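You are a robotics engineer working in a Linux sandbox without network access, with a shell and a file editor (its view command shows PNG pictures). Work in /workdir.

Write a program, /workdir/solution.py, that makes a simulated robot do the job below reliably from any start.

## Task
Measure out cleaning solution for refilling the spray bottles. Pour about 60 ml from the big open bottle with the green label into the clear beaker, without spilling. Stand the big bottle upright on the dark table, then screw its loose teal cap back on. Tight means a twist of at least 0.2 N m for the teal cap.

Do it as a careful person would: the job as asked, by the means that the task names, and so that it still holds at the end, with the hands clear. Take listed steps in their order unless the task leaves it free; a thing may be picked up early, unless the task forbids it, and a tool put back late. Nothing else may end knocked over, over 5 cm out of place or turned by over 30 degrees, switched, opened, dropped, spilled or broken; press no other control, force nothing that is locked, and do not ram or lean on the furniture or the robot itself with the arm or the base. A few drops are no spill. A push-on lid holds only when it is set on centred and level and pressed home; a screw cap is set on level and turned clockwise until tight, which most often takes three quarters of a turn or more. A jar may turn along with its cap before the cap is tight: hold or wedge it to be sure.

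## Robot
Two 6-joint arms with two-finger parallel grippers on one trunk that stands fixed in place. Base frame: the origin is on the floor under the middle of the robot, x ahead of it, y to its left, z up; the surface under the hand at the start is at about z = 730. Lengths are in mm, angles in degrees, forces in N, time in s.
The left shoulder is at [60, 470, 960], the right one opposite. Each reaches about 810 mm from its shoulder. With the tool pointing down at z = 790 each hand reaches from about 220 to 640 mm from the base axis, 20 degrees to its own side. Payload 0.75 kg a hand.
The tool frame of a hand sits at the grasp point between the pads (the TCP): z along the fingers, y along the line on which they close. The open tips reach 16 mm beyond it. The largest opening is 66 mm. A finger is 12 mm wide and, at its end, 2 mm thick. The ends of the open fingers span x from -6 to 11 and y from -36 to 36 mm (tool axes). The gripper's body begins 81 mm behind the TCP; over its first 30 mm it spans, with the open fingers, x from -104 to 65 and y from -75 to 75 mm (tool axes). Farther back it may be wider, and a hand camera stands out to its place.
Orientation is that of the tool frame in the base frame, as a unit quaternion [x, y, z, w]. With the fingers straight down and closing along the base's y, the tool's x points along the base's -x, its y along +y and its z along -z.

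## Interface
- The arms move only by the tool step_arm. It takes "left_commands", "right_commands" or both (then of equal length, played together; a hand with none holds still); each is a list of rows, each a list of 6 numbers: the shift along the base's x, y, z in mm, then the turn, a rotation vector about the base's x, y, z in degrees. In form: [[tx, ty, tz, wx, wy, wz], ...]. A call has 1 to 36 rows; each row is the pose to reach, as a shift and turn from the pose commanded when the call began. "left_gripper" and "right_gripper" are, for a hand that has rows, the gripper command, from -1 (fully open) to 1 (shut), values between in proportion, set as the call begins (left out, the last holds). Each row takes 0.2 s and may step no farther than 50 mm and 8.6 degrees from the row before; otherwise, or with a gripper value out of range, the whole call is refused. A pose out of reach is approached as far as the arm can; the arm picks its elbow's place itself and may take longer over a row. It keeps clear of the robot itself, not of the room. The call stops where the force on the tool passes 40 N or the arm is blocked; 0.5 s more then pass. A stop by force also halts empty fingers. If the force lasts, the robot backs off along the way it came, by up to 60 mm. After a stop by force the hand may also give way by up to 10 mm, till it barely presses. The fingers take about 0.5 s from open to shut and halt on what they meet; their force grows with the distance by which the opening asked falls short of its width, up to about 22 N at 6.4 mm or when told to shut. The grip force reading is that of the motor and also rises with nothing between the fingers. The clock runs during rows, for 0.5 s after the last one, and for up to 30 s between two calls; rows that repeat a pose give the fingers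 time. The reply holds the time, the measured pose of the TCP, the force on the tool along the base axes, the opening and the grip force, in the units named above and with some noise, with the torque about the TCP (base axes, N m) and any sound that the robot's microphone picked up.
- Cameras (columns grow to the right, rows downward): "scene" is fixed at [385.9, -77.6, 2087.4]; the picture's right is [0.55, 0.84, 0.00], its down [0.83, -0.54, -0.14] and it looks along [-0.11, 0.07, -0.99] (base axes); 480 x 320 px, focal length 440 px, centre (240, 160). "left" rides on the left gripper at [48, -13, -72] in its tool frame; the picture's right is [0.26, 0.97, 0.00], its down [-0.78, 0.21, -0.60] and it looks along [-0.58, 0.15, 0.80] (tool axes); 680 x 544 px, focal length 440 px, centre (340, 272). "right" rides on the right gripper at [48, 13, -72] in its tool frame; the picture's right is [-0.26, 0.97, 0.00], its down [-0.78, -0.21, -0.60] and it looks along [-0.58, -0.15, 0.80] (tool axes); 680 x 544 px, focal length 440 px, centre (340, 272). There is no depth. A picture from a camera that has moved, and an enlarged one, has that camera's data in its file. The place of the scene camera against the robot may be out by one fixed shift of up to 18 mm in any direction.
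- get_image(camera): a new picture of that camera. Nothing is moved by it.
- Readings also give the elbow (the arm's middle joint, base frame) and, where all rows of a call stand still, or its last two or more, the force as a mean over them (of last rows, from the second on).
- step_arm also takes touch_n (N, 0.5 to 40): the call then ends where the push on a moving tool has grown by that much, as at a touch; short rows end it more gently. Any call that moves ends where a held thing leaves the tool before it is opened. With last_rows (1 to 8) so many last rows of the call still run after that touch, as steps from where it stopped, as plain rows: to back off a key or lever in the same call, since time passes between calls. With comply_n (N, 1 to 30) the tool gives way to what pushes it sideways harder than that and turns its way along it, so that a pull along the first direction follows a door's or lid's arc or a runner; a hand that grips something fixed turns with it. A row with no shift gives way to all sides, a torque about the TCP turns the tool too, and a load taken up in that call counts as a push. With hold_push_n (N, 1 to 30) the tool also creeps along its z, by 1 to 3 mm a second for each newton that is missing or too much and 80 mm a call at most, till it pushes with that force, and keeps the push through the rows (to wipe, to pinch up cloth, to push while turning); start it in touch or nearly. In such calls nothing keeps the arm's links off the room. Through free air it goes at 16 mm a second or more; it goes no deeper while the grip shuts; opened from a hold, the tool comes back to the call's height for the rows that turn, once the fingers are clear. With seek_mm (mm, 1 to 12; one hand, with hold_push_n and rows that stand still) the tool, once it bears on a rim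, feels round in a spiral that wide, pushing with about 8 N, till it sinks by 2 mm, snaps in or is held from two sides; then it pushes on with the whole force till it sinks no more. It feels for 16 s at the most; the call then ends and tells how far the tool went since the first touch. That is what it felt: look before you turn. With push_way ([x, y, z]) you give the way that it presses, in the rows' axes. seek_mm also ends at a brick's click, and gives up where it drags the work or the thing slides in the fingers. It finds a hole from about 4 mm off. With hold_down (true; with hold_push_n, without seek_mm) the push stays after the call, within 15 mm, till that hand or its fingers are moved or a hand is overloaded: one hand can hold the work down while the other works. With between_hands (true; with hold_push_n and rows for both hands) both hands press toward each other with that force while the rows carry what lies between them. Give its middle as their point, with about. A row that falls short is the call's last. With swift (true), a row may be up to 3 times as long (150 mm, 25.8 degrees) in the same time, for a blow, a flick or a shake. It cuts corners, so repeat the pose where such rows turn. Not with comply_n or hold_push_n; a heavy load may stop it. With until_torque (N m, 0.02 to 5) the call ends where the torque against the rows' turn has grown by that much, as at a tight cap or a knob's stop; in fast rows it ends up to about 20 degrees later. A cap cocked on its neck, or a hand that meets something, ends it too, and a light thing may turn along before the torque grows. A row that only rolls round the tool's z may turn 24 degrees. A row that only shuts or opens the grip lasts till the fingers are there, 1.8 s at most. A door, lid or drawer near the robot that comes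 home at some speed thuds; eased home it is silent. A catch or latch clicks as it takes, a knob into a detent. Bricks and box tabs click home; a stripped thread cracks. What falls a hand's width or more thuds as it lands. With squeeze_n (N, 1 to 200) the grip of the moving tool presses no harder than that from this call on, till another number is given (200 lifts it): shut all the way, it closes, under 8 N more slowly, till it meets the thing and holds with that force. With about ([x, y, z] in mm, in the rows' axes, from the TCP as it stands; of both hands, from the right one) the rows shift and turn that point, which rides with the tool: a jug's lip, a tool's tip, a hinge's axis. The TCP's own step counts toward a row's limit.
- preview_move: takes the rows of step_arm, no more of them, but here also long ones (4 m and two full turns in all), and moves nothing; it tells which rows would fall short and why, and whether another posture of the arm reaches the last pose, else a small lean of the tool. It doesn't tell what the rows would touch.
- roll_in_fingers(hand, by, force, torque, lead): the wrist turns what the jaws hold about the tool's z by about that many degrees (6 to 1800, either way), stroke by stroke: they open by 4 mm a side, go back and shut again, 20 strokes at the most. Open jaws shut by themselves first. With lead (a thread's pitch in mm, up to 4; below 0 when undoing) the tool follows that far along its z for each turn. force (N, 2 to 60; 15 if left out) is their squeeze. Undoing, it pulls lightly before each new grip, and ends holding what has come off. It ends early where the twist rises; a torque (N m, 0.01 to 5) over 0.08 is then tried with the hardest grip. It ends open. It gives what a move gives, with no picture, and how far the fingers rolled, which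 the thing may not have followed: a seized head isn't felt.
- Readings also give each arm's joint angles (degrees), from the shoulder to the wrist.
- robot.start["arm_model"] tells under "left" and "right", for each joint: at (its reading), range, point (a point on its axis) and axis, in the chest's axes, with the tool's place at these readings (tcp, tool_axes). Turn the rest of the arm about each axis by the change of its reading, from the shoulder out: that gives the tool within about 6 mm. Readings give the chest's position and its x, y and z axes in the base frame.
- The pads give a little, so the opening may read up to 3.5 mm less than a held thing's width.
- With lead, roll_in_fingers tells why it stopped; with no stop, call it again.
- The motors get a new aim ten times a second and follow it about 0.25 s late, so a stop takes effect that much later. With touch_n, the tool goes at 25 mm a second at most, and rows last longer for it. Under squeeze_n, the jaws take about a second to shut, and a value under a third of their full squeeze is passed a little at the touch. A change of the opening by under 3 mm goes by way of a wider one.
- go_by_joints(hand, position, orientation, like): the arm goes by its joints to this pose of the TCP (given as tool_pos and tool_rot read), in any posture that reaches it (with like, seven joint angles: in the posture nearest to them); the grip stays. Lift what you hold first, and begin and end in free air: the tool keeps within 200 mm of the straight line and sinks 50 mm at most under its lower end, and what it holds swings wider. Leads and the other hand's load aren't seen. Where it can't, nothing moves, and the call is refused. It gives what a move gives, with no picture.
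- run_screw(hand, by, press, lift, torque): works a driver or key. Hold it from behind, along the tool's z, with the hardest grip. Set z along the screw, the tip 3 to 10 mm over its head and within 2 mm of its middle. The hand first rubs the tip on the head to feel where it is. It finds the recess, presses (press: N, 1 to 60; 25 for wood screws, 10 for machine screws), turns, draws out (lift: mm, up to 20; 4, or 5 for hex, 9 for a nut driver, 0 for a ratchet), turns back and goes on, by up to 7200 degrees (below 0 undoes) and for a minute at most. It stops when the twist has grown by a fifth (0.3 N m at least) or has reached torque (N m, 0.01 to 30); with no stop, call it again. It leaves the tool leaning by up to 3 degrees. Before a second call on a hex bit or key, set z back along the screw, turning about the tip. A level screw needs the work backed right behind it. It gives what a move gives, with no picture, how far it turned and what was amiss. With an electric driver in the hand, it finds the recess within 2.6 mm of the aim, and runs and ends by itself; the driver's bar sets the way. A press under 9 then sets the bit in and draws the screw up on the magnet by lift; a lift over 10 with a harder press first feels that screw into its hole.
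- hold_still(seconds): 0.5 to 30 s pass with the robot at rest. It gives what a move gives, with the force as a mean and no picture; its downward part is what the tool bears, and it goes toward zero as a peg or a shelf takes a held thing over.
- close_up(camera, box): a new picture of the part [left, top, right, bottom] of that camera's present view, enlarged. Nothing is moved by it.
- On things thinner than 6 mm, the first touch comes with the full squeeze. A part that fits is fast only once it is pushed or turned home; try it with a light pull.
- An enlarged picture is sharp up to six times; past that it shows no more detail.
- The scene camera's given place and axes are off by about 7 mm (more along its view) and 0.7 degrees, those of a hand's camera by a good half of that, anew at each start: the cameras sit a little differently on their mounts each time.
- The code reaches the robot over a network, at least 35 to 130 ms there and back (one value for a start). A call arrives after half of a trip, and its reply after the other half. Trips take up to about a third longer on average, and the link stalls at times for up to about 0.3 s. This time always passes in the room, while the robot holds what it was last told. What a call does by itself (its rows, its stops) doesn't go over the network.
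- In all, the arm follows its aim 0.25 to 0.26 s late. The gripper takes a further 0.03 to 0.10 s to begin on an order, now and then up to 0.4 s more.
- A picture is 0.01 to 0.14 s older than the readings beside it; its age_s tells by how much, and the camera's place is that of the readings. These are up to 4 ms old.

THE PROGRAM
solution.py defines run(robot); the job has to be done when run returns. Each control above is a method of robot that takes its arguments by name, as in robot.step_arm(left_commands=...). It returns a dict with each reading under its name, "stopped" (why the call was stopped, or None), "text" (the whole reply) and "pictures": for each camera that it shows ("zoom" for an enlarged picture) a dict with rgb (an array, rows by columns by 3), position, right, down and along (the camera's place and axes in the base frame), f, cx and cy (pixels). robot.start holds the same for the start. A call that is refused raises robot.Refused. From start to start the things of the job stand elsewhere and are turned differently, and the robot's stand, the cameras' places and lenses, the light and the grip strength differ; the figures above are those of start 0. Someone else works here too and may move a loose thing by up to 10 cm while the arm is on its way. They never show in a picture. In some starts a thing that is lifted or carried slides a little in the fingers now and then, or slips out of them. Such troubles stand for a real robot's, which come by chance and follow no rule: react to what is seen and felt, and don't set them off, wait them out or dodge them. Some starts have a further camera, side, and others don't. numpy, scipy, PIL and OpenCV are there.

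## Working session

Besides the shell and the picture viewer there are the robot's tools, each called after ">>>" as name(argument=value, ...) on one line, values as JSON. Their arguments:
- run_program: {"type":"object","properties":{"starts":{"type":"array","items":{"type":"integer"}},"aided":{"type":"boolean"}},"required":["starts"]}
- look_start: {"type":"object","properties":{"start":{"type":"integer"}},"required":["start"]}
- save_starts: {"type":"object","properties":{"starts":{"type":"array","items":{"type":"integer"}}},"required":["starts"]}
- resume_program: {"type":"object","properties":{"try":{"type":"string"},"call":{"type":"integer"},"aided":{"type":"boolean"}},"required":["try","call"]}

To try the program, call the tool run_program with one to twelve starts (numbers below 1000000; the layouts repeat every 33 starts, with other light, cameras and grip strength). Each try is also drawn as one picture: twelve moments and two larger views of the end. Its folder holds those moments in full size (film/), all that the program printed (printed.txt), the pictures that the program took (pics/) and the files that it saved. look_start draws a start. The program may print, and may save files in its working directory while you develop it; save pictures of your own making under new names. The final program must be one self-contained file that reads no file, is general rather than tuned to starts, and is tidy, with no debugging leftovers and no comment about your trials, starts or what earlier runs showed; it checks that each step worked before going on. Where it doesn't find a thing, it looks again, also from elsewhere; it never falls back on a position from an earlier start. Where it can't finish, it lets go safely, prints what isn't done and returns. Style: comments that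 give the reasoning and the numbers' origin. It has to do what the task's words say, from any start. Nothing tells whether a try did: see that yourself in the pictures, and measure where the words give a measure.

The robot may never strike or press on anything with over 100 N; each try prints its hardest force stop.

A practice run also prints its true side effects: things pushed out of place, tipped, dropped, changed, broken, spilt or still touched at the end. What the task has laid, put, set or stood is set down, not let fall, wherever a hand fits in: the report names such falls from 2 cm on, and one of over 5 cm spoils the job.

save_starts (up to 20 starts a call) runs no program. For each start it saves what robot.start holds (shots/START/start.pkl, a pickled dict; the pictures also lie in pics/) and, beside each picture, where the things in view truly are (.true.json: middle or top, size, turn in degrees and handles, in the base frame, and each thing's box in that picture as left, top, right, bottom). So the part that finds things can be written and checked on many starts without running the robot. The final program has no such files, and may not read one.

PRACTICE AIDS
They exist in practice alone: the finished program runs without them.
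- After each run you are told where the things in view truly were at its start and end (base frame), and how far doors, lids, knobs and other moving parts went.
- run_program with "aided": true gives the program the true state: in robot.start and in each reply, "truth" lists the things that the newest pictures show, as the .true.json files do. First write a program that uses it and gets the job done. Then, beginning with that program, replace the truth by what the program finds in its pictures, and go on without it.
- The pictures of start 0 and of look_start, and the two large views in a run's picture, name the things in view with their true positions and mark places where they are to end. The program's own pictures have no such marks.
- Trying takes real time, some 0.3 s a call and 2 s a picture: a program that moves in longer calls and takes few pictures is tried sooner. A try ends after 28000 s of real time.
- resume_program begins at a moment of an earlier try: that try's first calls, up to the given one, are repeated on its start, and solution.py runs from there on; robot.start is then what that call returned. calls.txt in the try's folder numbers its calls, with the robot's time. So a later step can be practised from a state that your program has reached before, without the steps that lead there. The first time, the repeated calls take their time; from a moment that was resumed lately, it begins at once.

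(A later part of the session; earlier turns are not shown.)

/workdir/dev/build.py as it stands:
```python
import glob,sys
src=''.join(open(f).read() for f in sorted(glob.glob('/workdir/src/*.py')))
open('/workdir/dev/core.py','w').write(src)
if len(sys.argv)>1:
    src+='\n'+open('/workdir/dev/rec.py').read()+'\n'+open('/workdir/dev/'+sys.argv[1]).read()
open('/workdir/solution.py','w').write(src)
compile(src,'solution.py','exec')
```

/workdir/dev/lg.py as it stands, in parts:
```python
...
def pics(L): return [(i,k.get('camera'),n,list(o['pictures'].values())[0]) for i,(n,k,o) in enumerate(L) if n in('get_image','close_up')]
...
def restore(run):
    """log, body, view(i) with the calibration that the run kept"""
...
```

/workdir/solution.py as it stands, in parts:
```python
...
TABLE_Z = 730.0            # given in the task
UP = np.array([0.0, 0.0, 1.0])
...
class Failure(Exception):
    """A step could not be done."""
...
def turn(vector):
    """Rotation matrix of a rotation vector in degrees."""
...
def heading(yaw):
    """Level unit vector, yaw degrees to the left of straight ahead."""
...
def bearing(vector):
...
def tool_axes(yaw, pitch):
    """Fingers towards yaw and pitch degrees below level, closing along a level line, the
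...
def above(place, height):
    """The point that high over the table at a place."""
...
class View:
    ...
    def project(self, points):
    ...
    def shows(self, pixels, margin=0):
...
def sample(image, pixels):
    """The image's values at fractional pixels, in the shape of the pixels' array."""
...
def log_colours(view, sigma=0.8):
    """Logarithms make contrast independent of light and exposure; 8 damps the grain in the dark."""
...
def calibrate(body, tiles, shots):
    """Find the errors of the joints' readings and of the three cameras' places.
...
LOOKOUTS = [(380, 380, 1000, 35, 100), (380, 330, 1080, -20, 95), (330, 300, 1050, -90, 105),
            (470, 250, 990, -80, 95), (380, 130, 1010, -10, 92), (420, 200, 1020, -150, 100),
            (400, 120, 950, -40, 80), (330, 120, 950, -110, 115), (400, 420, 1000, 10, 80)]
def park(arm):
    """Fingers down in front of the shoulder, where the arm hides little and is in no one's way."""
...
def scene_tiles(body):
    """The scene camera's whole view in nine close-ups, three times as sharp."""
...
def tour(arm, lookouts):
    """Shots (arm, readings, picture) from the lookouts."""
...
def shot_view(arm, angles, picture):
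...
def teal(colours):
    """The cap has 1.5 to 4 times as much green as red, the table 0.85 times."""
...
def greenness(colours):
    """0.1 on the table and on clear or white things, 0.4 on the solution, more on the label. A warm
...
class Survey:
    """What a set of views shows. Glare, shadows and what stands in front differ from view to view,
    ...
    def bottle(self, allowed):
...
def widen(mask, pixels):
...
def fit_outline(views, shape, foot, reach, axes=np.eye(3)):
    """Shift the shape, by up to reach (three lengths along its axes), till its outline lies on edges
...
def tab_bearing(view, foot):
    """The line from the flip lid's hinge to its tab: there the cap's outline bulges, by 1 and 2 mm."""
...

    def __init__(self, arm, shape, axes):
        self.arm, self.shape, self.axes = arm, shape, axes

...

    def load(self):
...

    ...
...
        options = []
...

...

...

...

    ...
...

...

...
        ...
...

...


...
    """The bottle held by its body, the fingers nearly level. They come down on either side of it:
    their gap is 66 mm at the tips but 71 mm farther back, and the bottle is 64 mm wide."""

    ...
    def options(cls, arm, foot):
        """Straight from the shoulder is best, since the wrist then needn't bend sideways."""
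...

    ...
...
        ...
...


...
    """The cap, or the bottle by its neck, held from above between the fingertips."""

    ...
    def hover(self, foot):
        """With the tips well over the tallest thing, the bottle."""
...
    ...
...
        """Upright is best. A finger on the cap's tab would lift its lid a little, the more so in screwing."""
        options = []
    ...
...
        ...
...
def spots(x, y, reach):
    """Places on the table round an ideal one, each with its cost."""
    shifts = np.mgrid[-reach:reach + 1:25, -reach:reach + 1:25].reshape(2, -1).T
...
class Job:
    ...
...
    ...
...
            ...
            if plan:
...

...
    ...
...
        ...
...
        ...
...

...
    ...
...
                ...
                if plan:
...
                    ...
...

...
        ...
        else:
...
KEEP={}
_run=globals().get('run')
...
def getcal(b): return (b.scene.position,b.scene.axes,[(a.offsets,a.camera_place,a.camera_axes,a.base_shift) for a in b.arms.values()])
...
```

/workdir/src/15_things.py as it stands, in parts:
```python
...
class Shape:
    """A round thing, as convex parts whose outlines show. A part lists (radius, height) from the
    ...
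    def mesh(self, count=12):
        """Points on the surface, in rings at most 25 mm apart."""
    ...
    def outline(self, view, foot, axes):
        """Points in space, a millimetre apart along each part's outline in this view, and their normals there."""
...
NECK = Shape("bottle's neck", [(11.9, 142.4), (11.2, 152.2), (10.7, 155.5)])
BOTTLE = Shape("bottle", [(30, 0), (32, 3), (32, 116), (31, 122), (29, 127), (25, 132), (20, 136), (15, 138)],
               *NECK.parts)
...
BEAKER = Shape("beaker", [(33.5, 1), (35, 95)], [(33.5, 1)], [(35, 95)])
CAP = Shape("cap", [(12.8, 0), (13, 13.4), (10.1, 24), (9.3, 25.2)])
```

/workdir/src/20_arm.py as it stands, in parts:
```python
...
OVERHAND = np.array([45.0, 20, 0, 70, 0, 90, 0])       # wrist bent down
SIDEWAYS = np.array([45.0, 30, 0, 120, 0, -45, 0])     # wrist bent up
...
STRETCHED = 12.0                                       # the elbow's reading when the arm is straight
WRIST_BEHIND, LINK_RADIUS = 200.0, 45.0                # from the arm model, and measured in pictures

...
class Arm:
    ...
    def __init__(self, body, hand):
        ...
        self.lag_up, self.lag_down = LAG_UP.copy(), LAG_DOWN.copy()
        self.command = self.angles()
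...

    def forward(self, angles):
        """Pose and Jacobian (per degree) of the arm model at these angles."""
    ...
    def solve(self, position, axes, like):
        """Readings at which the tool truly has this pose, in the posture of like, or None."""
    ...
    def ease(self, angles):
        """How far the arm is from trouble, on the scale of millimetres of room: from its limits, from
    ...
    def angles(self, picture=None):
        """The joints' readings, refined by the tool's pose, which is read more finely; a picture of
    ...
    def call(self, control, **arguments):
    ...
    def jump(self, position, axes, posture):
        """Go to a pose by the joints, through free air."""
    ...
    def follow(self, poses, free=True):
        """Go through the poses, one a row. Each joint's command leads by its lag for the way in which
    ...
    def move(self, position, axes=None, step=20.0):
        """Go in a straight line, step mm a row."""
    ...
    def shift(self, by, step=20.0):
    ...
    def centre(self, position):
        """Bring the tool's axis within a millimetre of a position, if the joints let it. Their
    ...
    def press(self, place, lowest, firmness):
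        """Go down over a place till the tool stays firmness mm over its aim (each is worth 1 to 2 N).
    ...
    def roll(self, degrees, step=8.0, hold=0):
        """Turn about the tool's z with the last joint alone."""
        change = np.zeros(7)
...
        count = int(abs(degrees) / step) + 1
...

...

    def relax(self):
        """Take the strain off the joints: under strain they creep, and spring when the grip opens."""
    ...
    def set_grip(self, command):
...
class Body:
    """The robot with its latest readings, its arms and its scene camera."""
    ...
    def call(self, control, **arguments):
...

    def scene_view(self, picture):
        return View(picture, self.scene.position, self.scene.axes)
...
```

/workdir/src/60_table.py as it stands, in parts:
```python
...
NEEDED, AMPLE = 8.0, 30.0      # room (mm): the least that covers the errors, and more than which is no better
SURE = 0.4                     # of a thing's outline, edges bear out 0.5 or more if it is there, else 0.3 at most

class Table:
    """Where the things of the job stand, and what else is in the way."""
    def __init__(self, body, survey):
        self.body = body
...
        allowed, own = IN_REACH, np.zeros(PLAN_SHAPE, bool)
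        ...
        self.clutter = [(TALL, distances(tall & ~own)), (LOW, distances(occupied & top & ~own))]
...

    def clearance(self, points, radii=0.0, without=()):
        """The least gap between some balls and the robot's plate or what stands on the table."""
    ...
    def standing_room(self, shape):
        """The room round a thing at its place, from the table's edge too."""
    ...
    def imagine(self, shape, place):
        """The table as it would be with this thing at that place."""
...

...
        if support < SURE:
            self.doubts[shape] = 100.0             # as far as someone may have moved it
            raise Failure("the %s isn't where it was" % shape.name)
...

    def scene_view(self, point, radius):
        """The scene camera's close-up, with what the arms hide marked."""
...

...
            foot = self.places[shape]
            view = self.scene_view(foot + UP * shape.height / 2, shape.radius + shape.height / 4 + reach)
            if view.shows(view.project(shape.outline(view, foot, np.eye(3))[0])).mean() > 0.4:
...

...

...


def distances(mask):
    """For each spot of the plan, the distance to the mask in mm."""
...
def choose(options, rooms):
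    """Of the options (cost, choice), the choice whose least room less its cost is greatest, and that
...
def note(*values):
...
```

```bash
cd /workdir
python3 - <<'EOF'
p='src/60_table.py'; s=open(p).read()
a=s.index('    def locate('); b=s.index('    def scene_view(')
s=s[:a]+'''    def locate(self, shape, views, foot, reach, part=None):
        """A thing's foot, by its outline or a part of that in these views."""
        found, support = fit_outline(views, part or shape, foot, reach)
        note("locate", shape.name, len(self.body.robot.log) - 1, found - foot, support)
        if support < SURE:
            self.doubts[shape] = 100.0             # as far as someone may have moved it
            raise Failure("the %s isn't where it was" % shape.name)
        return found

'''+s[b:]
a=s.index('    def check(self'); b=s.index('def distances(')
s=s[:a]+'''    def check(self, shapes, reach=8):
        """See from above that these things are still at their places, unless an arm hides them."""
        for shape in shapes:
            foot = self.places[shape]
            view = self.scene_view(foot + UP * shape.height / 2, shape.radius + shape.height / 4 + reach)
            if view.shows(view.project(shape.outline(view, foot, np.eye(3))[0])).mean() > 0.4:
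                self.places[shape] = self.locate(shape, [view], foot, (reach, reach, 0))

    def check_standing(self):
        """Check all things that no hand holds."""
        held = [arm.grasp.shape for arm in self.body.arms.values() if arm.grasp]
        self.check([shape for shape in self.places if shape not in held])

    def find_tab(self):
        self.tab = tab_bearing(self.scene_view(self.places[CAP] + 12 * UP, 25), self.places[CAP])


'''+s[b:]
s=s.replace('''        for shape in self.places:
            self.check(shape, 10)
        self.tab = tab_bearing(body.look(self.places[CAP], 30), self.places[CAP])
''','''        self.check(self.places, 10)
        self.find_tab()
''')
s=s.replace("self.places, self.doubts = {}, {}","self.places, self.doubts, self.tab = {}, {}, 0.0")
open(p,'w').write(s)
p='src/20_arm.py'; s=open(p).read()
s=s.replace('''        self.command = self.angles()

    def forward''','''        self.command = self.angles()
        self.roll_sign = np.sign(self.joint_axes[6] @ self.model_axes[:, 2])
        self.grasp = None                              # while the fingers are shut on something

    def forward''')
s=s.replace("change[6] = degrees * np.sign(self.joint_axes[6] @ self.model_axes[:, 2])","change[6] = degrees * self.roll_sign")
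s=s.replace('''    def relax(self):''','''    def rolled(self):
        """The last joint's reading, counted about the tool's z."""
        return self.angles()[6] * self.roll_sign

    def relax(self):''')
open(p,'w').write(s)
EOF
rm src/70_plans.py
cat > src/70_grasps.py <<'EOF'
# ---------------------------------------------------------------- taking things and putting them down

class Grasp:
    """A way for an arm to hold a thing. Its poses are given for the place of the thing's foot."""

    def __init__(self, arm, shape, axes):
        self.arm, self.shape, self.axes = arm, shape, axes

    def turned(self, degrees):
        """The same hold on the thing, turned with it about the vertical."""
        return type(self)(self.arm, self.shape, turn(UP * degrees) @ self.axes)

    def load(self):
        """The thing as points in the tool frame."""
        return (self.shape.mesh() - self.pose(np.zeros(3))[0]) @ self.axes

    def solid(self, table):
        return self.arm.solid(self.arm.solve(*self.pose(table.places[self.shape]), self.posture))

    def way(self, table, start, end):
        """Poses up, across and down with the thing: as low as there is room, in case it slips. The
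        greater heights clear the spray bottles and the big bottle."""
        options = []
        for lift in (20, 55, 145, 180):
            z = max(self.pose(above(end[0], lift))[0][2], start[0][2], end[0][2])
            options.append((lift / 15, [start] + [(np.append(p[:2], z), axes) for p, axes in (start, end)] + [end]))
        return choose(options, lambda way: table.rooms(self.arm, way, self.posture, [self.shape], self.load()))

    def plan_setting(self, table, start, then):
        """The turned hold in which the thing is brought from a pose to its place on the table then."""
        foot = then.places[self.shape]
        swing = bearing(foot - self.arm.shoulder) - bearing(start[0] - self.arm.shoulder)

        def rooms(grasp):
            yield from grasp.rooms(then)
            yield grasp.way(table, start, grasp.pose(foot))[1]

        return choose([(abs(off) / 10, self.turned(swing + off)) for off in range(-90, 91, 15)], rooms)

    def close(self):
        self.arm.grasp = self
        note("close", self.shape.name, self.arm.set_grip(1))
        self.check_hold()

    def check_hold(self):
        if not self.widths[0] < self.arm.read("width") < self.widths[1]:
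            raise Failure("the %s hand has no hold of the %s" % (self.arm.hand, self.shape.name))

    def carry(self, table, end):
        """Carry the thing to a pose, stopping on the way to see that the other things have stayed put."""
        way, _ = self.way(table, self.arm.pose(), end)
        if way is None:
            raise Failure("there is no free way for the %s" % self.shape.name)
        for pose in way[1:]:
            if np.linalg.norm(pose[0] - self.arm.pose()[0]) > 5:
                table.check_standing()
                self.arm.move(*pose, step=15)          # 75 mm a second: the liquid hardly sloshes
                self.check_hold()

    def put(self, table, foot):
        """Set the thing down and let go once the table bears it."""
        self.carry(table, self.pose(foot + 18 * UP))
        position = self.pose(foot)[0]
        if not self.arm.press(position, position[2] - 15, 6):
            raise Failure("the %s found no footing" % self.shape.name)
        note("put", self.arm.pose()[0] - position)
        table.places[self.shape] = foot
        self.release()
        table.check([self.shape], 20)

    def release(self):
        self.arm.relax()
        self.arm.set_grip(-1)
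        self.arm.grasp = None
        withdraw(self.arm)


def withdraw(arm):
    """Take the open hand straight up and out of the way; a steep one goes back along its fingers."""
    position, axes = arm.pose()
    out = -axes[:, 2] if axes[2, 2] < -0.75 else UP
    height = position[2] - TABLE_Z
    if height < 200:
        arm.shift(out / out[2] * (200 - height), step=12)
    if height < 250:
        arm.shift(60 * UP + 30 * heading(bearing(arm.shoulder - position)))
    park(arm)


class SideGrasp(Grasp):
    """The bottle held by its body, the fingers nearly level. They come down on either side of it:
    their gap is 66 mm at the tips but 71 mm farther back, and the bottle is 64 mm wide."""

    posture, widths = SIDEWAYS, (53, 63)           # the opening reads 58 to 60 on the bottle
    # At this height and pitch the camera clears the table by 12 mm, and the stalk stays under a
    # hand that turns the cap.
    HEIGHT, PITCH = 78.0, 8.0
    DEPTH = 8.0                # the bottle's axis lies this far behind the TCP, mid-way along the pads
    # The looks on the way: distance back, height, and how far off the bottle may then be. The camera
    # looks upward, so it must be this low; the first look is from beyond where the bottle could be moved to.
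    LOOKS = [(140, 172, 15), (60, 160, 6), (0, 145, 4)]

    def pose(self, foot, back=0.0, height=HEIGHT):
        return foot + height * UP + (self.DEPTH - back) * heading(bearing(self.axes[:, 2])), self.axes

    def hover(self, foot):
        return self.pose(foot, self.LOOKS[0][0], 280)

    def rooms(self, table):
        foot = table.places[BOTTLE]
        for way in ([self.pose(foot), self.pose(foot, 0, 220)],
                    [self.hover(foot)] + [self.pose(foot, *look[:2]) for look in self.LOOKS]):
            yield from table.rooms(self.arm, way, SIDEWAYS, [BOTTLE])

    @classmethod
    def options(cls, arm, foot):
        """Straight from the shoulder is best, since the wrist then needn't bend sideways."""
        return [(abs(off) / 4, cls(arm, BOTTLE, tool_axes(bearing(foot - arm.shoulder) + off, cls.PITCH)))
                for off in range(-60, 61, 10)]

    @classmethod
    def plan(cls, table, arms):
        options = [option for arm in arms for option in cls.options(arm, table.places[BOTTLE])]
        return choose(options, lambda grasp: grasp.rooms(table))

    def take(self, table):
        arm, foot = self.arm, table.places[BOTTLE]
        arm.jump(*self.hover(foot), SIDEWAYS)
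        for back, height, reach in self.LOOKS:
            table.check([shape for shape in table.places if shape is not BOTTLE or back > 100])
            arm.move(*self.pose(foot, back, height))
            foot = table.locate(BOTTLE, [arm.look()], foot, (reach,) * 3)
        arm.move(*self.pose(foot, 0, 135), step=5)     # the fingers are still beside the narrower shoulder
        arm.centre(self.pose(foot, 0, arm.pose()[0][2] - foot[2])[0])
        note("over", (self.pose(foot, 0, 135)[0] - arm.pose()[0]) @ self.axes)
        arm.move(self.pose(foot)[0] - self.axes[:, 1] * ((self.pose(foot)[0] - arm.pose()[0]) @ self.axes[:, 1]), step=7)
        note("down", (self.pose(foot)[0] - arm.pose()[0]) @ self.axes)
        if np.linalg.norm(arm.pose()[0] - self.pose(foot)[0]) > 8:
            raise Failure("the fingers didn't get down round the bottle")
        self.close()


class Pinch(Grasp):
    """The cap, or the bottle by its neck, held from above between the fingertips."""

    posture, widths = OVERHAND, (17, 30)           # the neck is 23 mm wide, the cap 26
    POINT = np.array([1.0, 0, 10])                 # the middle of the pads' ends, in the tool frame
    HEIGHTS = {CAP: 11.0, BOTTLE: 149.0}           # the cap's ribbed skirt; the neck
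    LOOKS = [(90, 12), (45, 5), (22, 3)]           # distance back, and how far off the thing may then be
    LEANS = (0, -12, 12, -24, 24, -36, 36)

    def pose(self, foot, back=0.0):
        return foot + self.HEIGHTS[self.shape] * UP - self.axes @ (self.POINT + [0, 0, back]), self.axes

    def hover(self, foot):
        """With the tips well over the tallest thing, the bottle."""
        return self.pose(foot, max(110, (TABLE_Z + 200 - self.pose(foot)[0][2]) / -self.axes[2, 2]))

    def rooms(self, table, other=None):
        foot = table.places[self.shape]
        return table.rooms(self.arm, [self.pose(foot), self.hover(foot)], OVERHAND, [self.shape], other=other)

    @classmethod
    def options(cls, table, arms, shape, leans=LEANS):
        """Upright is best. A finger on the cap's tab would lift its lid a little, the more so in screwing."""
        options = []
        for yaw in range(0, 360, 15):
            on_tab = np.cos(np.radians(yaw + 90 - table.tab)) ** 2 * (shape is CAP)
            options += [(abs(lean) / 3 + 12 * on_tab, cls(arm, shape, tool_axes(yaw, 90 - lean)))
                        for arm in arms for lean in leans if on_tab < 0.45 or len(leans) > 1]
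        return options

    @classmethod
    def plan(cls, table, arms, shape, leans=LEANS, other=None):
        return choose(cls.options(table, arms, shape, leans), lambda pinch: pinch.rooms(table, other))

    def take(self, table):
        arm, foot = self.arm, table.places[self.shape]
        arm.jump(*self.hover(foot), OVERHAND)
        table.check_standing()
        for back, reach in self.LOOKS:
            arm.move(*self.pose(foot, back), step=back / 5)
            foot = table.locate(self.shape, [arm.look()], foot, (reach, reach, 0))
        arm.move(*self.pose(foot), step=4)
        arm.centre(self.pose(foot)[0])
        note("down", (self.pose(foot)[0] - arm.pose()[0]) @ self.axes)
        if np.linalg.norm(arm.pose()[0] - self.pose(foot)[0]) > 6:
            raise Failure("the fingers didn't get down round the %s" % self.shape.name)
        self.close()


def spots(x, y, reach):
    """Places on the table round an ideal one, each with its cost."""
    shifts = np.mgrid[-reach:reach + 1:25, -reach:reach + 1:25].reshape(2, -1).T
    return [(np.linalg.norm(shift) / 12, above(shift + [x, y], 0)) for shift in shifts if np.linalg.norm(shift) <= reach]


def plan_spot(table, grasp, start, options, rooms):
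    """Of these spots, the best to which the thing can be brought from a pose and at which the table
    then has the given rooms; and the hold in which it arrives."""
    def all_rooms(spot):
        then = table.imagine(grasp.shape, spot)
        yield then.standing_room(grasp.shape) - 5
        yield from rooms(then)
        yield grasp.plan_setting(table, start, then)[1]

    spot, _ = choose(options, all_rooms)
    return None if spot is None else (grasp.plan_setting(table, start, table.imagine(grasp.shape, spot))[0], spot)


EOF
cat > src/80_pour.py <<'EOF'
# ---------------------------------------------------------------- pouring

WANTED_ML = 60.0


class Gauge:
    """The free hand's camera on the beaker. Seen from a little above, the far wall is green up to the liquid's level."""

    RADIUS, FLOOR = 32.9, 0.5      # the beaker's inside, by its marks: 25 ml are 7.35 mm apart
    ML_PER_MM = np.pi * RADIUS ** 2 / 1000
    HEIGHTS = np.arange(0, 50, 0.2)

    def __init__(self, table, arm, known_ml):
        self.table, self.arm = table, arm
        self.foot = table.places[BEAKER]
        self.foot = table.locate(BEAKER, [self.look(75)], self.foot, (14, 14, 10))
        # What shows behind the wall, and its marks, are taken off; what was poured before is not.
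        self.empty = self.profile(self.look())
        wet = self.HEIGHTS < (known_ml / self.ML_PER_MM + 5 if known_ml else 0)
        self.empty[wet] = np.median(self.empty[~wet])

    def look(self, radius=60):
        return self.arm.look(self.foot + 45 * UP, radius)

    def profile(self, view):
        self.foot = self.table.locate(BEAKER, [view], self.foot, (1.4, 1.4, 1.4))
        away = bearing(self.foot - view.position)
        wall = self.foot + self.RADIUS * np.array([heading(away + off) for off in range(-50, 51, 4)])
        pixels = view.project(wall + self.HEIGHTS[:, None, None] * UP)
        return np.median(sample(greenness(log_colours(view)), pixels), 1)      # the stream covers few of them

    def read(self):
        """The millilitres in the beaker. The level is where the green falls to half."""
        green = self.profile(self.look()) - self.empty
        level = self.HEIGHTS[np.cumsum(green - max(np.percentile(green, 95), 0.15) / 2).argmax()]
        return max(level - self.FLOOR, 0) * self.ML_PER_MM


class Pour:
    """The bottle is held beside the beaker and rolled about the fingers' axis, which takes one joint only."""

    # At the usual 84 degrees of tilt, the mouth's middle is this high and this far short of the
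    # beaker's: the bottle's shoulder then clears the rim by 14 mm, and the stream, which lands up to
    # 25 mm beyond the lip, has the same room as a dribble.
    TILT, HEIGHT, SHORT = 84.0, 139.0, 12.0
    DRY_TILT = 62.0            # even a bottle full to its shoulder gives nothing yet

    def __init__(self, grasp, sense):
        self.grasp, self.arm, self.sense = grasp, grasp.arm, sense
        self.mouth = (BOTTLE.height * UP - grasp.pose(np.zeros(3))[0]) @ grasp.axes      # in the tool frame
        self.volume = 0.0

    def axes(self, tilt):
        return self.grasp.axes @ turn([0, 0, self.sense * tilt])

    def pose(self, beaker, tilt=0.0):
        axes = self.axes(self.TILT)
        way = heading(bearing(axes @ self.grasp.axes[2]))
        return beaker + self.HEIGHT * UP - self.SHORT * way - axes @ self.mouth, self.axes(tilt)

    def solid(self, table):
        """The arm and the bottle as balls, upright and tilted."""
        points, radii = [], []
        for tilt in (0, 45, 90):
            position, axes = self.pose(table.places[BEAKER], tilt)
            arm_points, arm_radii = self.arm.solid(self.arm.solve(position, axes, SIDEWAYS))
            points += [arm_points, position + self.grasp.load() @ axes.T]
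            radii += [arm_radii, np.zeros(len(points[-1]))]
        return np.vstack(points), np.concatenate(radii)

    def plan_watch(self, table):
        """A hover and a pose from which the other hand's camera sees the beaker from the side. It looks
        35 degrees higher than the fingers point, and should see the liquid from under 30 degrees."""
        arm, beaker, options = self.arm.other, table.places[BEAKER], []
        for off in range(-60, 61, 15):
            yaw = bearing(beaker - arm.shoulder) + off
            for back, height in ((290, 150), (230, 130), (350, 175), (420, 200), (290, 190)):
                position, axes = above(beaker, height) - back * heading(yaw), tool_axes(yaw, 50)
                options.append((abs(off) / 5 + abs(back - 290) / 15 + abs(height - 150) / 10,
                                [(above(position, 260), axes), (position, axes)]))
        pourer = self.solid(table)

        def rooms(poses):
            sight = np.linspace(poses[1][0] + poses[1][1] @ arm.camera_place, above(beaker, 15), 20)[:-2]
            yield table.clearance(sight, 0, [BOTTLE, BEAKER])
            yield (cdist(sight, pourer[0]) - pourer[1]).min()
            yield from table.rooms(arm, poses, OVERHAND, [BOTTLE], other=pourer)

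        return choose(options, rooms)

    @classmethod
    def plan(cls, table, arm, start):
        """Tilting towards the other arm is best: that looks into the beaker with the bottle behind it."""
        beaker = table.places[BEAKER]

        def rooms(pour):
            tilting = [pour.pose(beaker, 95), pour.pose(beaker)]
            yield from table.rooms(arm, tilting, SIDEWAYS, [BOTTLE, BEAKER], pour.grasp.load())
            yield pour.grasp.way(table, start, pour.pose(beaker))[1] + 10      # it ends 20 mm from the beaker
            yield pour.plan_watch(table)[1]

        return choose([(cost + 8 * (sense * arm.shoulder[1] < 0), cls(grasp, sense))
                       for cost, grasp in SideGrasp.options(arm, beaker) for sense in (1, -1)], rooms)

    def tilt(self):
        return self.sense * roll_of(self.arm)

    def tilt_to(self, tilt, step):
        self.arm.roll(self.sense * (tilt - self.tilt()), step)

    def aim(self, table, gauge):
        """See where the mouth truly is, from above and from the side, and bring it to its place."""
        for _ in range(4):
            position, axes = self.arm.pose()
            mouth, frame = position + axes @ self.mouth, axes @ self.grasp.axes.T
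            beaker = table.places[BEAKER]
            side = gauge.arm.look(mouth + gauge.foot - beaker, 65)
            side.position += beaker - gauge.foot               # so that both cameras agree on the beaker
            foot = mouth - BOTTLE.height * frame[:, 2]
            found, support = fit_outline([table.body.look(mouth, 65), side], HEAD, foot, (20, 20, 20), frame)
            note("mouth", len(table.body.robot.log) - 1, (found - foot) @ axes, support)
            if support < SURE - 0.1:
                raise Failure("the bottle's mouth isn't to be seen")
            self.mouth = self.mouth + (found - foot) @ axes
            axes = axes @ turn([0, 0, self.sense * (self.TILT - self.tilt())])
            error = self.pose(beaker)[0] + self.axes(self.TILT) @ self.mouth - (position + axes @ self.mouth)
            note("aim", error)
            if np.linalg.norm(error) < 4:
                return
            self.arm.shift(error, step=6)
        if np.linalg.norm(error) > 8:
            raise Failure("the bottle's mouth doesn't get over the beaker")

    def run(self, gauge):
        """Tilt on by small steps while the flow is weak, and swing back when what is under way makes
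        up the rest: between a picture and the stream's end lies about a second."""
        tilt, readings = self.DRY_TILT + 8, []
        for _ in range(4):
            self.tilt_to(tilt, 2.5)
            for _ in range(300):
                self.volume = gauge.read()
                readings.append((self.arm.body.readings["time_s"], self.volume))
                times, volumes = np.array([r for r in readings if r[0] > readings[-1][0] - 1.6]).T
                flow = max(np.polyfit(times, volumes, 1)[0], 0) if len(times) > 1 else 0
                note("pour", len(self.arm.body.robot.log) - 1, times[-1], self.tilt(), self.volume, flow)
                self.grasp.check_hold()
                if self.volume + flow > WANTED_ML or self.tilt() > 98:
                    break
                if flow < 4:
                    self.arm.roll(self.sense * (1.5 if self.volume < 6 else 0.7))
            tilt = self.tilt() - 1
            self.tilt_to(tilt - 15, 8)
            self.arm.call("hold_still", seconds=2)
            self.volume, readings = np.median([gauge.read() for _ in range(3)]), []
            note("rest", self.volume)
            if self.volume > WANTED_ML - 5 or tilt > 97:
                break


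def roll_of(arm):
    """How far a hand that points sideways is rolled from level, about its z."""
    x, y, _ = arm.pose()[1][2]
    return np.degrees(np.arctan2(y, -x))


EOF
cat > src/85_cap.py <<'EOF'
# ---------------------------------------------------------------- capping

NECK_GAP = 50.0                # a held cap this far over the neck leaves the camera a view of it
# Measured: a centred cap sinks 8.6 mm over the neck before the thread, whose pitch is 3 mm, takes it.
SINK, THREAD_PITCH = 8.6, 3.0
ROLL_LIMIT = 168.0             # of the last joint, with some degrees to spare
# 0.2 N m are asked for. The twist grows by 0.015 N m a degree once the cap is home, and the
# fingers slip at about 0.5.
TIGHT_NM = 0.3


def capping_rooms(table, turner):
    """For one hand to turn the cap on the bottle's neck, and the other to hold the bottle."""
    for gap in (NECK_GAP, -12):
        pose = Pinch(turner, CAP, tool_axes(0, 90)).pose(table.places[BOTTLE] + (BOTTLE.height + gap) * UP)
        yield from table.rooms(turner, [pose], OVERHAND, [BOTTLE, CAP])
    yield SideGrasp.plan(table, [turner.other])[1]


def upright(arm):
    """The tool's axes turned straight down."""
    return tool_axes(bearing(arm.pose()[1][:, 1]) - 90, 90)


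def cap_in_hand(arm):
    """The held cap's foot in the tool frame."""
    position, axes = arm.pose()
    expected = Pinch.POINT + [0, 0, Pinch.HEIGHTS[CAP]]
    foot, support = fit_outline([arm.look()], CAP, position + axes @ expected, (6, 2, 6), axes * [-1, 1, -1])
    note("held", len(arm.body.robot.log) - 1, (foot - position) @ axes - expected, support)
    if support < SURE:
        raise Failure("the cap doesn't sit level in the fingers")
    return (foot - position) @ axes


def bring_cap(table, pinch):
    """Bring the held cap over the neck, with the wrist wound back for screwing. Returns the neck's top,
    seen from two opposite sides, which cancels the errors of the hand's camera."""
    arm, foot = pinch.arm, table.places[BOTTLE]
    arm.move(*pinch.hover(table.places[CAP]), step=15)
    pinch.check_hold()
    arm.roll(-arm.rolled())
    arm.move(*Pinch(arm, CAP, upright(arm)).pose(foot + (BOTTLE.height + NECK_GAP) * UP))
    views = []
    for rolled in (10, -ROLL_LIMIT):
        arm.roll(rolled - arm.rolled(), hold=1)
        pinch.check_hold()
        views.append(arm.look(foot + 150 * UP, 26))
        views[-1].hidden |= widen(teal(log_colours(views[-1])), 6)
    return table.locate(BOTTLE, views, foot, (9, 9, 6), NECK) + BOTTLE.height * UP


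def seat_cap(pinch, neck):
    """Lower the cap till it has sunk over the neck. It slides in from 2 mm off; if it stays on the
    rim, it is lifted and tried a little to the side."""
    arm = pinch.arm
    for aside in [np.zeros(3)] + [2 * heading(yaw) for yaw in range(0, 360, 90)]:
        held, axes = cap_in_hand(arm), upright(arm)
        on_rim = neck + aside - axes @ held
        arm.move(on_rim + 14 * UP, axes, step=8)
        arm.move(on_rim + 4 * UP, axes, step=3)
        arm.centre(on_rim)
        note("over neck", on_rim - arm.pose()[0])
        arm.press(on_rim, on_rim[2] - SINK - 8, 6)
        note("pressed", arm.pose()[0] - on_rim)
        pinch.check_hold()
        if on_rim[2] - arm.pose()[0][2] > SINK / 2:
            return
        arm.move(on_rim + 25 * UP, axes, step=5)
    raise Failure("the cap doesn't go over the neck")


def screw_cap(pinch):
    """Turn clockwise till the twist has grown enough over that of the free thread."""
    arm, twists, turned = pinch.arm, [], 0.0
    position = arm.pose()[0]
    while turned < 1000:
        # Light pressure starts the thread, and the hand follows it down.
        arm.follow([(position - (2 + THREAD_PITCH * turned / 360) * UP, upright(arm))], free=False)
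        for _ in range(6):
            free = np.median(twists[:12]) if len(twists) > 3 else 0.1
            step = 5 if twists and twists[-1] > free + 0.06 else 15
            if arm.rolled() + step > ROLL_LIMIT:
                # Half a turn back, the fingers again miss the tab and the hinge.
                arm.relax()
                arm.set_grip(-0.3)
                arm.roll(-180)
                pinch.close()
            arm.roll(step, step=8.1, hold=1)
            turned += step
            twists.append(np.array(arm.read("torque")) @ -arm.pose()[1][:, 2])
            note("turn", turned, twists[-1], arm.pose()[0] - position, arm.read("width"))
            pinch.check_hold()
            if twists[-1] > free + TIGHT_NM or (len(twists) > 8 and min(twists[-6:]) > free + 0.22):
                return turned
    raise Failure("the cap doesn't get tight")


EOF
cat > src/90_job.py <<'EOF'
# ---------------------------------------------------------------- the job

class Job:
    def __init__(self, robot):
        self.body = Body(robot)
        self.arms = list(self.body.arms.values())
        self.table = None
        self.calibrated = False
        self.volume, self.poured, self.capped = 0.0, False, False
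        self.first_shots = [(arm, arm.angles(), robot.start["pictures"][arm.hand]) for arm in self.arms]

    def survey(self):
        for arm in self.arms:
            park(arm)
        tiles = scene_tiles(self.body)
        shots = [shot for arm in self.arms for shot in tour(arm, LOOKOUTS)]
        if not self.calibrated:
            shots = self.first_shots + shots
            calibrate(self.body, tiles, shots)
            self.calibrated = True
        views = [self.body.scene_view(tile) for tile in tiles] + [shot_view(*shot) for shot in shots]
        self.table = Table(self.body, Survey(views))
        note("places", *self.table.places.values(), "tab", self.table.tab)

    def plan_bottle_spot(self, grasp, start, rooms=lambda table: []):
        """Where to stand the bottle so that it can be capped, best by the hand on the cap's side."""
        table, cap = self.table, self.table.places[CAP]
        for turner in sorted(self.arms, key=lambda arm: np.linalg.norm(cap - arm.shoulder)):
            def all_rooms(then):
                yield from capping_rooms(then, turner)
                yield from rooms(then)
                pinches = sorted(Pinch.options(then, self.arms, CAP), key=lambda option: option[0])
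                if not any(all(room > NEEDED for room in pinch.rooms(then)) for _, pinch in pinches):
                    yield -np.inf

            # The turning hand has the shorter reach, and needs some 170 mm to fetch the cap with ease.
            options = [(cost + max(0, 170 - np.linalg.norm(spot - cap)) / 3, spot)
                       for cost, spot in spots(330, 70 * np.sign(turner.shoulder[1]), 175)]
            plan = plan_spot(table, grasp, start, options, all_rooms)
            if plan:
                return plan
        return None

    def move_bottle(self, rooms=lambda table: []):
        """Stand the bottle where both hands reach it; by its neck if there is no room beside it."""
        table = self.table
        for grasp, _ in (SideGrasp.plan(table, self.arms), Pinch.plan(table, self.arms, BOTTLE)):
            plan = grasp and self.plan_bottle_spot(grasp, grasp.pose(table.places[BOTTLE]), rooms)
            if plan:
                note("move bottle", type(grasp).__name__, grasp.arm.hand, plan[1])
                grasp.take(table)
                return plan[0].put(table, plan[1])
        raise Failure("the bottle can't be brought within reach")

    def plan_pour(self, table):
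        """The grasp and the pour of the hand that has more room for them, and that room."""
        plans = [(None, None, -np.inf)]
        for arm in self.arms:
            grasp, grasp_room = SideGrasp.plan(table, [arm])
            if grasp:
                pour, pour_room = Pour.plan(table, arm, grasp.pose(table.places[BOTTLE]))
                plans.append((grasp, pour, min(grasp_room, pour_room)))
        return max(plans, key=lambda plan: plan[2])

    def measure_out(self):
        table = self.table
        grasp, pour, room = self.plan_pour(table)
        if not pour:
            self.move_bottle(lambda then: [self.plan_pour(then)[2]])
            grasp, pour, room = self.plan_pour(table)
        setting = pour and self.plan_bottle_spot(pour.grasp, pour.pose(table.places[BEAKER]))
        if not setting:
            raise Failure("there is no room to pour and to stand the bottle")
        watcher, (hover, lookout) = grasp.arm.other, pour.plan_watch(table)[0]
        note("pour", grasp.arm.hand, pour.sense, room, "spot", setting[1])
        grasp.take(table)
        grasp.carry(table, pour.pose(table.places[BEAKER]))
        grasp.arm.relax()
        watcher.jump(*hover, OVERHAND)
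        table.check_standing()
        watcher.move(*lookout)
        watcher.relax()
        gauge = Gauge(table, watcher, self.volume)
        try:
            pour.tilt_to(pour.DRY_TILT, 4)
            pour.aim(table, gauge)
            pour.arm.relax()
            pour.run(gauge)
        finally:
            self.volume = max(self.volume, pour.volume)
        self.poured = self.volume > WANTED_ML - 8
        pour.tilt_to(0, 5)
        withdraw(watcher)
        setting[0].put(table, setting[1])
        if not self.poured:
            raise Failure("only %.0f ml came out" % self.volume)

    def plan_capping(self):
        """The hold on the bottle and, if there is one for the other hand, the upright pinch on the cap."""
        table, cap = self.table, self.table.places[CAP]
        turner, _ = choose([(np.linalg.norm(cap - arm.shoulder), arm) for arm in self.arms],
                           lambda arm: capping_rooms(table, arm))
        if turner is None:
            return None, None
        hold, _ = SideGrasp.plan(table, [turner.other])
        return hold, Pinch.plan(table, [turner], CAP, [0], hold.solid(table))[0]

    def move_cap(self, hold):
        """Lay the cap where the turning hand can take it upright, or else where that hand reaches it at all."""
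        table, turner, holder = self.table, hold.arm.other, hold.solid(self.table)
        goals = ((spots(350, 270 * np.sign(turner.shoulder[1]), 175), [0], holder), (spots(350, 0, 150), Pinch.LEANS, None))
        for options, leans, other in goals:
            for arm in (turner, turner.other):
                pinch, _ = Pinch.plan(table, [arm], CAP)
                plan = pinch and plan_spot(table, pinch, pinch.pose(table.places[CAP]), options,
                                           lambda then: [Pinch.plan(then, [turner], CAP, leans, other)[1]])
                if plan:
                    note("move cap", arm.hand, pinch.axes[:, 2], plan[1])
                    pinch.take(table)
                    plan[0].put(table, plan[1])
                    return table.find_tab()
        raise Failure("the cap can't be brought within reach")

    def close_bottle(self):
        table = self.table
        for _ in range(4):
            hold, pinch = self.plan_capping()
            if pinch:
                break
            self.move_cap(hold) if hold else self.move_bottle()
        else:
            raise Failure("there is no room to cap the bottle")
        note("cap", pinch.arm.hand, bearing(pinch.axes[:, 1]) - 90)
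        hold.take(table)
        hold.arm.relax()
        pinch.take(table)
        seat_cap(pinch, bring_cap(table, pinch))
        screw_cap(pinch)
        self.capped = True
        pinch.release()
        hold.release()


def run(robot):
    job = Job(robot)
    KEEP["job"] = job
    job.survey()
    job.measure_out()
    job.close_bottle()
EOF
python3 - <<'EOF'
p='/workdir/src/15_things.py'; s=open(p).read()
s=s.replace('''BEAKER = Shape(''','''HEAD = Shape("bottle's head", [(32, 112)] + list(BOTTLE.parts[0][2:]), *NECK.parts, NECK.parts[0][-1:])
BEAKER = Shape(''')
open(p,'w').write(s)
EOF
cat > dev/full.py <<'EOF'
def go(r):
    try: _run(r)
    finally:
        j=KEEP.pop('job'); KEEP['cal']=getcal(j.body); KEEP['start']=r.start
        if j.table: KEEP['table']=dict(places={s.name:p for s,p in j.table.places.items()},tab=j.table.tab,to_edge=j.table.to_edge.astype(np.float16),clutter=[(h,d.astype(np.float16)) for h,d in j.table.clutter])
        print('END t',j.body.readings['time_s'],'calls',len(r.log),'ml',round(j.volume,1),'capped',j.capped)
EOF
python3 dev/build.py full.py && wc -l solution.py
```

```text
1716 solution.py
```

```bash
cd /workdir && wc -l src/* | tail -14; python3 dev/lg.py 009_start22; python3 dev/lg.py 015_start22; cat > dev/t.py <<'EOF'
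from lg import *
from core import *
L,b,view=restore('015_start22')
for i,c,n,p in pics(L):
    if i<36:
        v=view(i); f,s=fit_outline([v],CAP,np.array([394.4,-198,730]),(8,8,0)); 
        if s>0.3: print(i,c,f,round(s,2),round(tab_bearing(v,f)))
for i,c,n,p in pics(L):
    if i<70:
        v=view(i); f,s=fit_outline([v],BOTTLE,np.array([361,-27,730]),(8,8,0));  f2,s2=fit_outline([v],BOTTLE,np.array([361,-27,730])+[40,30,0],(15,15,15))
        if s>0.2: print(i,c,f,round(s,2),round(s2,2))
EOF
python3 dev/t.py
```

```text
  119 src/10_geometry.py
   48 src/15_things.py
  309 src/20_arm.py
  209 src/30_calibration.py
   39 src/40_survey.py
  126 src/50_finding.py
   55 src/55_outline.py
  131 src/60_table.py
  210 src/70_grasps.py
  165 src/80_pour.py
   98 src/85_cap.py
  149 src/90_job.py
 1658 total
5l 7l 8sz 10l 12l 14l 16r 19r 20rz 21l 22sz 24r 25rz 27r 28rz 30r 31rz 33r 34rz 36r 37rz 39r 40rz 42r 43rz 45r 46rz 47l 48sz 50r 51rz 53r 54rz 56r 57rz 59r 60rz 63r 64rz 66r 67rz 73l 75l 77l 79l 81l 83l 85l 87l 88r 89rz
3sz 4sz 7rz 11rz 20r 27r 34r 37r 39r 48l 55l 62l 67l 69l 70sz 71sz 80rz 81r 88rz 89r 93rz 94r 97rz 98r 106rz 107r 114rz 115r 122r 123l
4 scene [ 394.4  -199.48  730.  ] 0.74 -87
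7 right [ 393.96 -196.81  730.  ] 0.46 70
11 right [ 394.4  -199.19  730.  ] 0.37 85
20 right [ 394.4 -198.   730. ] 0.62 -83
27 right [ 394.55 -197.85  730.  ] 0.61 -87
34 right [ 394.7 -197.7  730. ] 0.59 90
3 scene [359.96 -26.7  730.  ] 0.82 0.08
48 left [357.89 -22.7  730.  ] 0.56 0.31
55 left [358.33 -23.15 730.  ] 0.41 0.18
62 left [358.93 -24.19 730.  ] 0.45 0.36
67 left [358.93 -24.04 730.  ] 0.5 0.22
69 left [359.07 -24.04 730.  ] 0.51 0.29
```

```bash
cd /workdir && sed -i 's/^SURE = 0.4 /SURE = 0.3 /' src/60_table.py && python3 dev/build.py full.py
```

```text
(no output)
```

>>> run_program(starts=[22], aided=true)

```text
start 22: the program ran to its end; ended at 369 s after 273 calls; force stops 0; side effects: none; picture: runs/022_start22/film.png
truly, at the start (base frame, mm): solution bottle middle [358.0, -26.0, 808.0], turned -93.0 degrees; lab beaker middle [527.0, 71.0, 777.0], turned 7.0 degrees; dark table top [600.0, 92.0, 730.0], turned 180.0 degrees; flip lid of the solution bottle middle [391.0, -200.0, 750.0], turned to -0.0 degrees (shut 0.0, open 150.0); teal cap middle [391.0, -200.0, 740.0], turned 180.0 degrees; white spray button middle [504.0, -355.0, 839.0], slid to -0.0 (shut 0.0, open 5.0); white spray head middle [504.0, -355.0, 807.0], turned 70.0 degrees
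truly, at the end (base frame, mm): solution bottle middle [305.0, -49.0, 808.0], turned -104.0 degrees; lab beaker middle [527.0, 71.0, 777.0], turned 7.0 degrees; dark table top [600.0, 92.0, 730.0], turned 180.0 degrees; white spray button middle [504.0, -355.0, 839.0], slid to -0.0 (shut 0.0, open 5.0); white spray head middle [504.0, -355.0, 807.0], turned 70.0 degrees; pink spray button middle [574.0, -381.0, 837.0], slid to -0.0 (shut 0.0, open 5.0); pink spray head middle [574.0, -381.0, 805.0], turned -140.0 degrees; white-topped spray bottle middle [504.0, -355.0, 777.0], turned 70.0 degrees; dip tube of the white head middle [503.0, -351.0, 756.0], turned to -0.1 degrees (shut -32.0, open 32.0); purple spray button middle [630.0, -373.0, 837.0], slid to -0.0 (shut 0.0, open 5.0); pink-topped spray bottle middle [574.0, -381.0, 776.0], turned -140.0 degrees
truly, parts that move: flip lid of the solution bottle turns from 0 (shut) to 150 (open) degrees: -0 at the start, -0 to -0 on the way, -0 at the end; white spray button slides from 0 (shut) to 5 (open) mm: -0 at the start, -0 to -0 on the way, -0 at the end; green spray button slides from 0 (shut) to 5 (open) mm: -0 at the start, -0 to -0 on the way, -0 at the end; dip tube of the green head turns from -32 (shut) to 32 (open) degrees: -0.1 at the start, -0.1 to -0.1 on the way, -0.1 at the end; pink spray button slides from 0 (shut) to 5 (open) mm: -0 at the start, -0 to -0 on the way, -0 at the end; dip tube of the white head turns from -32 (shut) to 32 (open) degrees: -0.1 at the start, -0.1 to -0.1 on the way, -0.1 at the end; purple spray button slides from 0 (shut) to 5 (open) mm: -0 at the start, -0 to -0 on the way, -0 at the end; blue spray button slides from 0 (shut) to 5 (open) mm: -0 at the start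, -0 to -0 on the way, -0 at the end
eaker 157 [ 0.74 -0.44  0.  ] 0.6
   locate cap 159 [0. 0. 0.] 0.73
   locate beaker 160 [-0.15 -0.15  0.  ] 0.66
   put [ 0.79 -1.26  7.48]
   locate bottle 173 [ 0.99 -3.33  0.  ] 0.82
   cap right -90.0
   locate bottle 175 [ 0.   -0.15  0.  ] 0.83
   locate cap 176 [0. 0. 0.] 0.73
   locate beaker 177 [-1.63  0.44  0.  ] 0.66
   locate bottle 179 [-0.46 -4.72  3.43] 0.66
   locate cap 180 [0. 0. 0.] 0.73
   locate beaker 181 [0. 0. 0.] 0.65
   locate bottle 183 [ 0.33  3.   -0.56] 0.61
   locate cap 184 [0. 0. 0.] 0.74
   locate beaker 185 [0. 0. 0.] 0.65
   locate bottle 187 [0.   2.22 0.67] 0.45
   over [-0.06 -0.04  0.35]
   down [-0.58 -1.19  0.11]
   close bottle 58.2
   locate beaker 196 [0. 0. 0.] 0.65
   locate cap 198 [0.22 0.   0.  ] 0.7
   locate cap 200 [ 0.   -0.37  0.  ] 0.73
   locate cap 202 [-0.17 -0.17  0.  ] 0.67
   down [-0.62 -0.16  0.32]
   close cap 24.5
   locate bottle 212 [ 1.17 -0.83  1.  ] 0.61
   held 213 [ 1.   -0.22  0.89] 0.7
   over neck [ 0.09  0.16 -3.27]
   pressed [ 0.59  0.45 -7.38]
   turn 15.0 -0.0 [-0.12  0.47 -0.04] 24.0
   turn 30.0 0.09 [-0.5   0.79 -0.24] 24.0
   turn 45.0 0.06 [-0.82  1.32 -0.45] 24.0
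   turn 60.0 0.04 [-0.85  1.88 -0.34] 24.0
   turn 75.0 0.08 [-0.84  2.2  -0.54] 24.0
   turn 90.0 0.09 [-0.76  2.39 -0.63] 24.0
   turn 105.0 0.07 [-0.56  2.3  -0.71] 24.0
   turn 120.0 0.08 [-0.56  2.21 -0.72] 24.0
   turn 135.0 0.07 [-0.58  2.07 -0.8 ] 24.0
   turn 150.0 0.11 [-0.36  1.81 -0.9 ] 24.0
   turn 165.0 0.07 [-0.06  1.52 -1.1 ] 24.0
   turn 180.0 0.06 [ 0.26  1.1  -1.11] 24.0
   turn 195.0 0.1 [ 0.56  0.9  -1.31] 24.0
   turn 210.0 0.12 [ 0.79  0.29 -1.43] 24.0
   turn 225.0 0.12 [ 1.1   0.01 -1.64] 24.0
   turn 240.0 0.08 [ 1.01 -0.19 -1.85] 24.0
   turn 255.0 0.1 [ 1.   -0.31 -1.95] 24.0
   turn 270.0 0.03 [ 1.12 -0.43 -2.15] 24.0
   turn 285.0 0.09 [ 1.02 -0.59 -2.24] 24.0
   turn 300.0 0.09 [ 0.72 -0.7  -2.56] 24.0
   turn 315.0 0.15 [ 0.34 -0.7  -2.67] 24.0
   turn 320.0 0.08 [ 0.22 -0.63 -2.67] 24.0
   turn 335.0 0.08 [ 0.03 -0.51 -2.68] 24.0
   close cap 23.9
   turn 350.0 0.04 [-0.1  -0.01 -2.17] 23.9
   turn 365.0 0.08 [ 0.17  0.71 -2.41] 23.9
   turn 380.0 0.08 [-0.15  1.01 -2.51] 23.9
   turn 395.0 0.15 [-0.36  1.21 -2.72] 23.9
   turn 400.0 0.06 [-0.46  1.32 -2.71] 23.9
   turn 415.0 0.09 [-0.66  1.41 -2.91] 23.9
   turn 430.0 0.16 [-0.94  1.53 -3.14] 23.9
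   turn 435.0 0.24 [-0.85  1.52 -3.11] 23.9
   turn 440.0 0.38 [-0.95  1.51 -3.13] 23.9
END t 369.4 calls 274 ml 78.6 capped True
```

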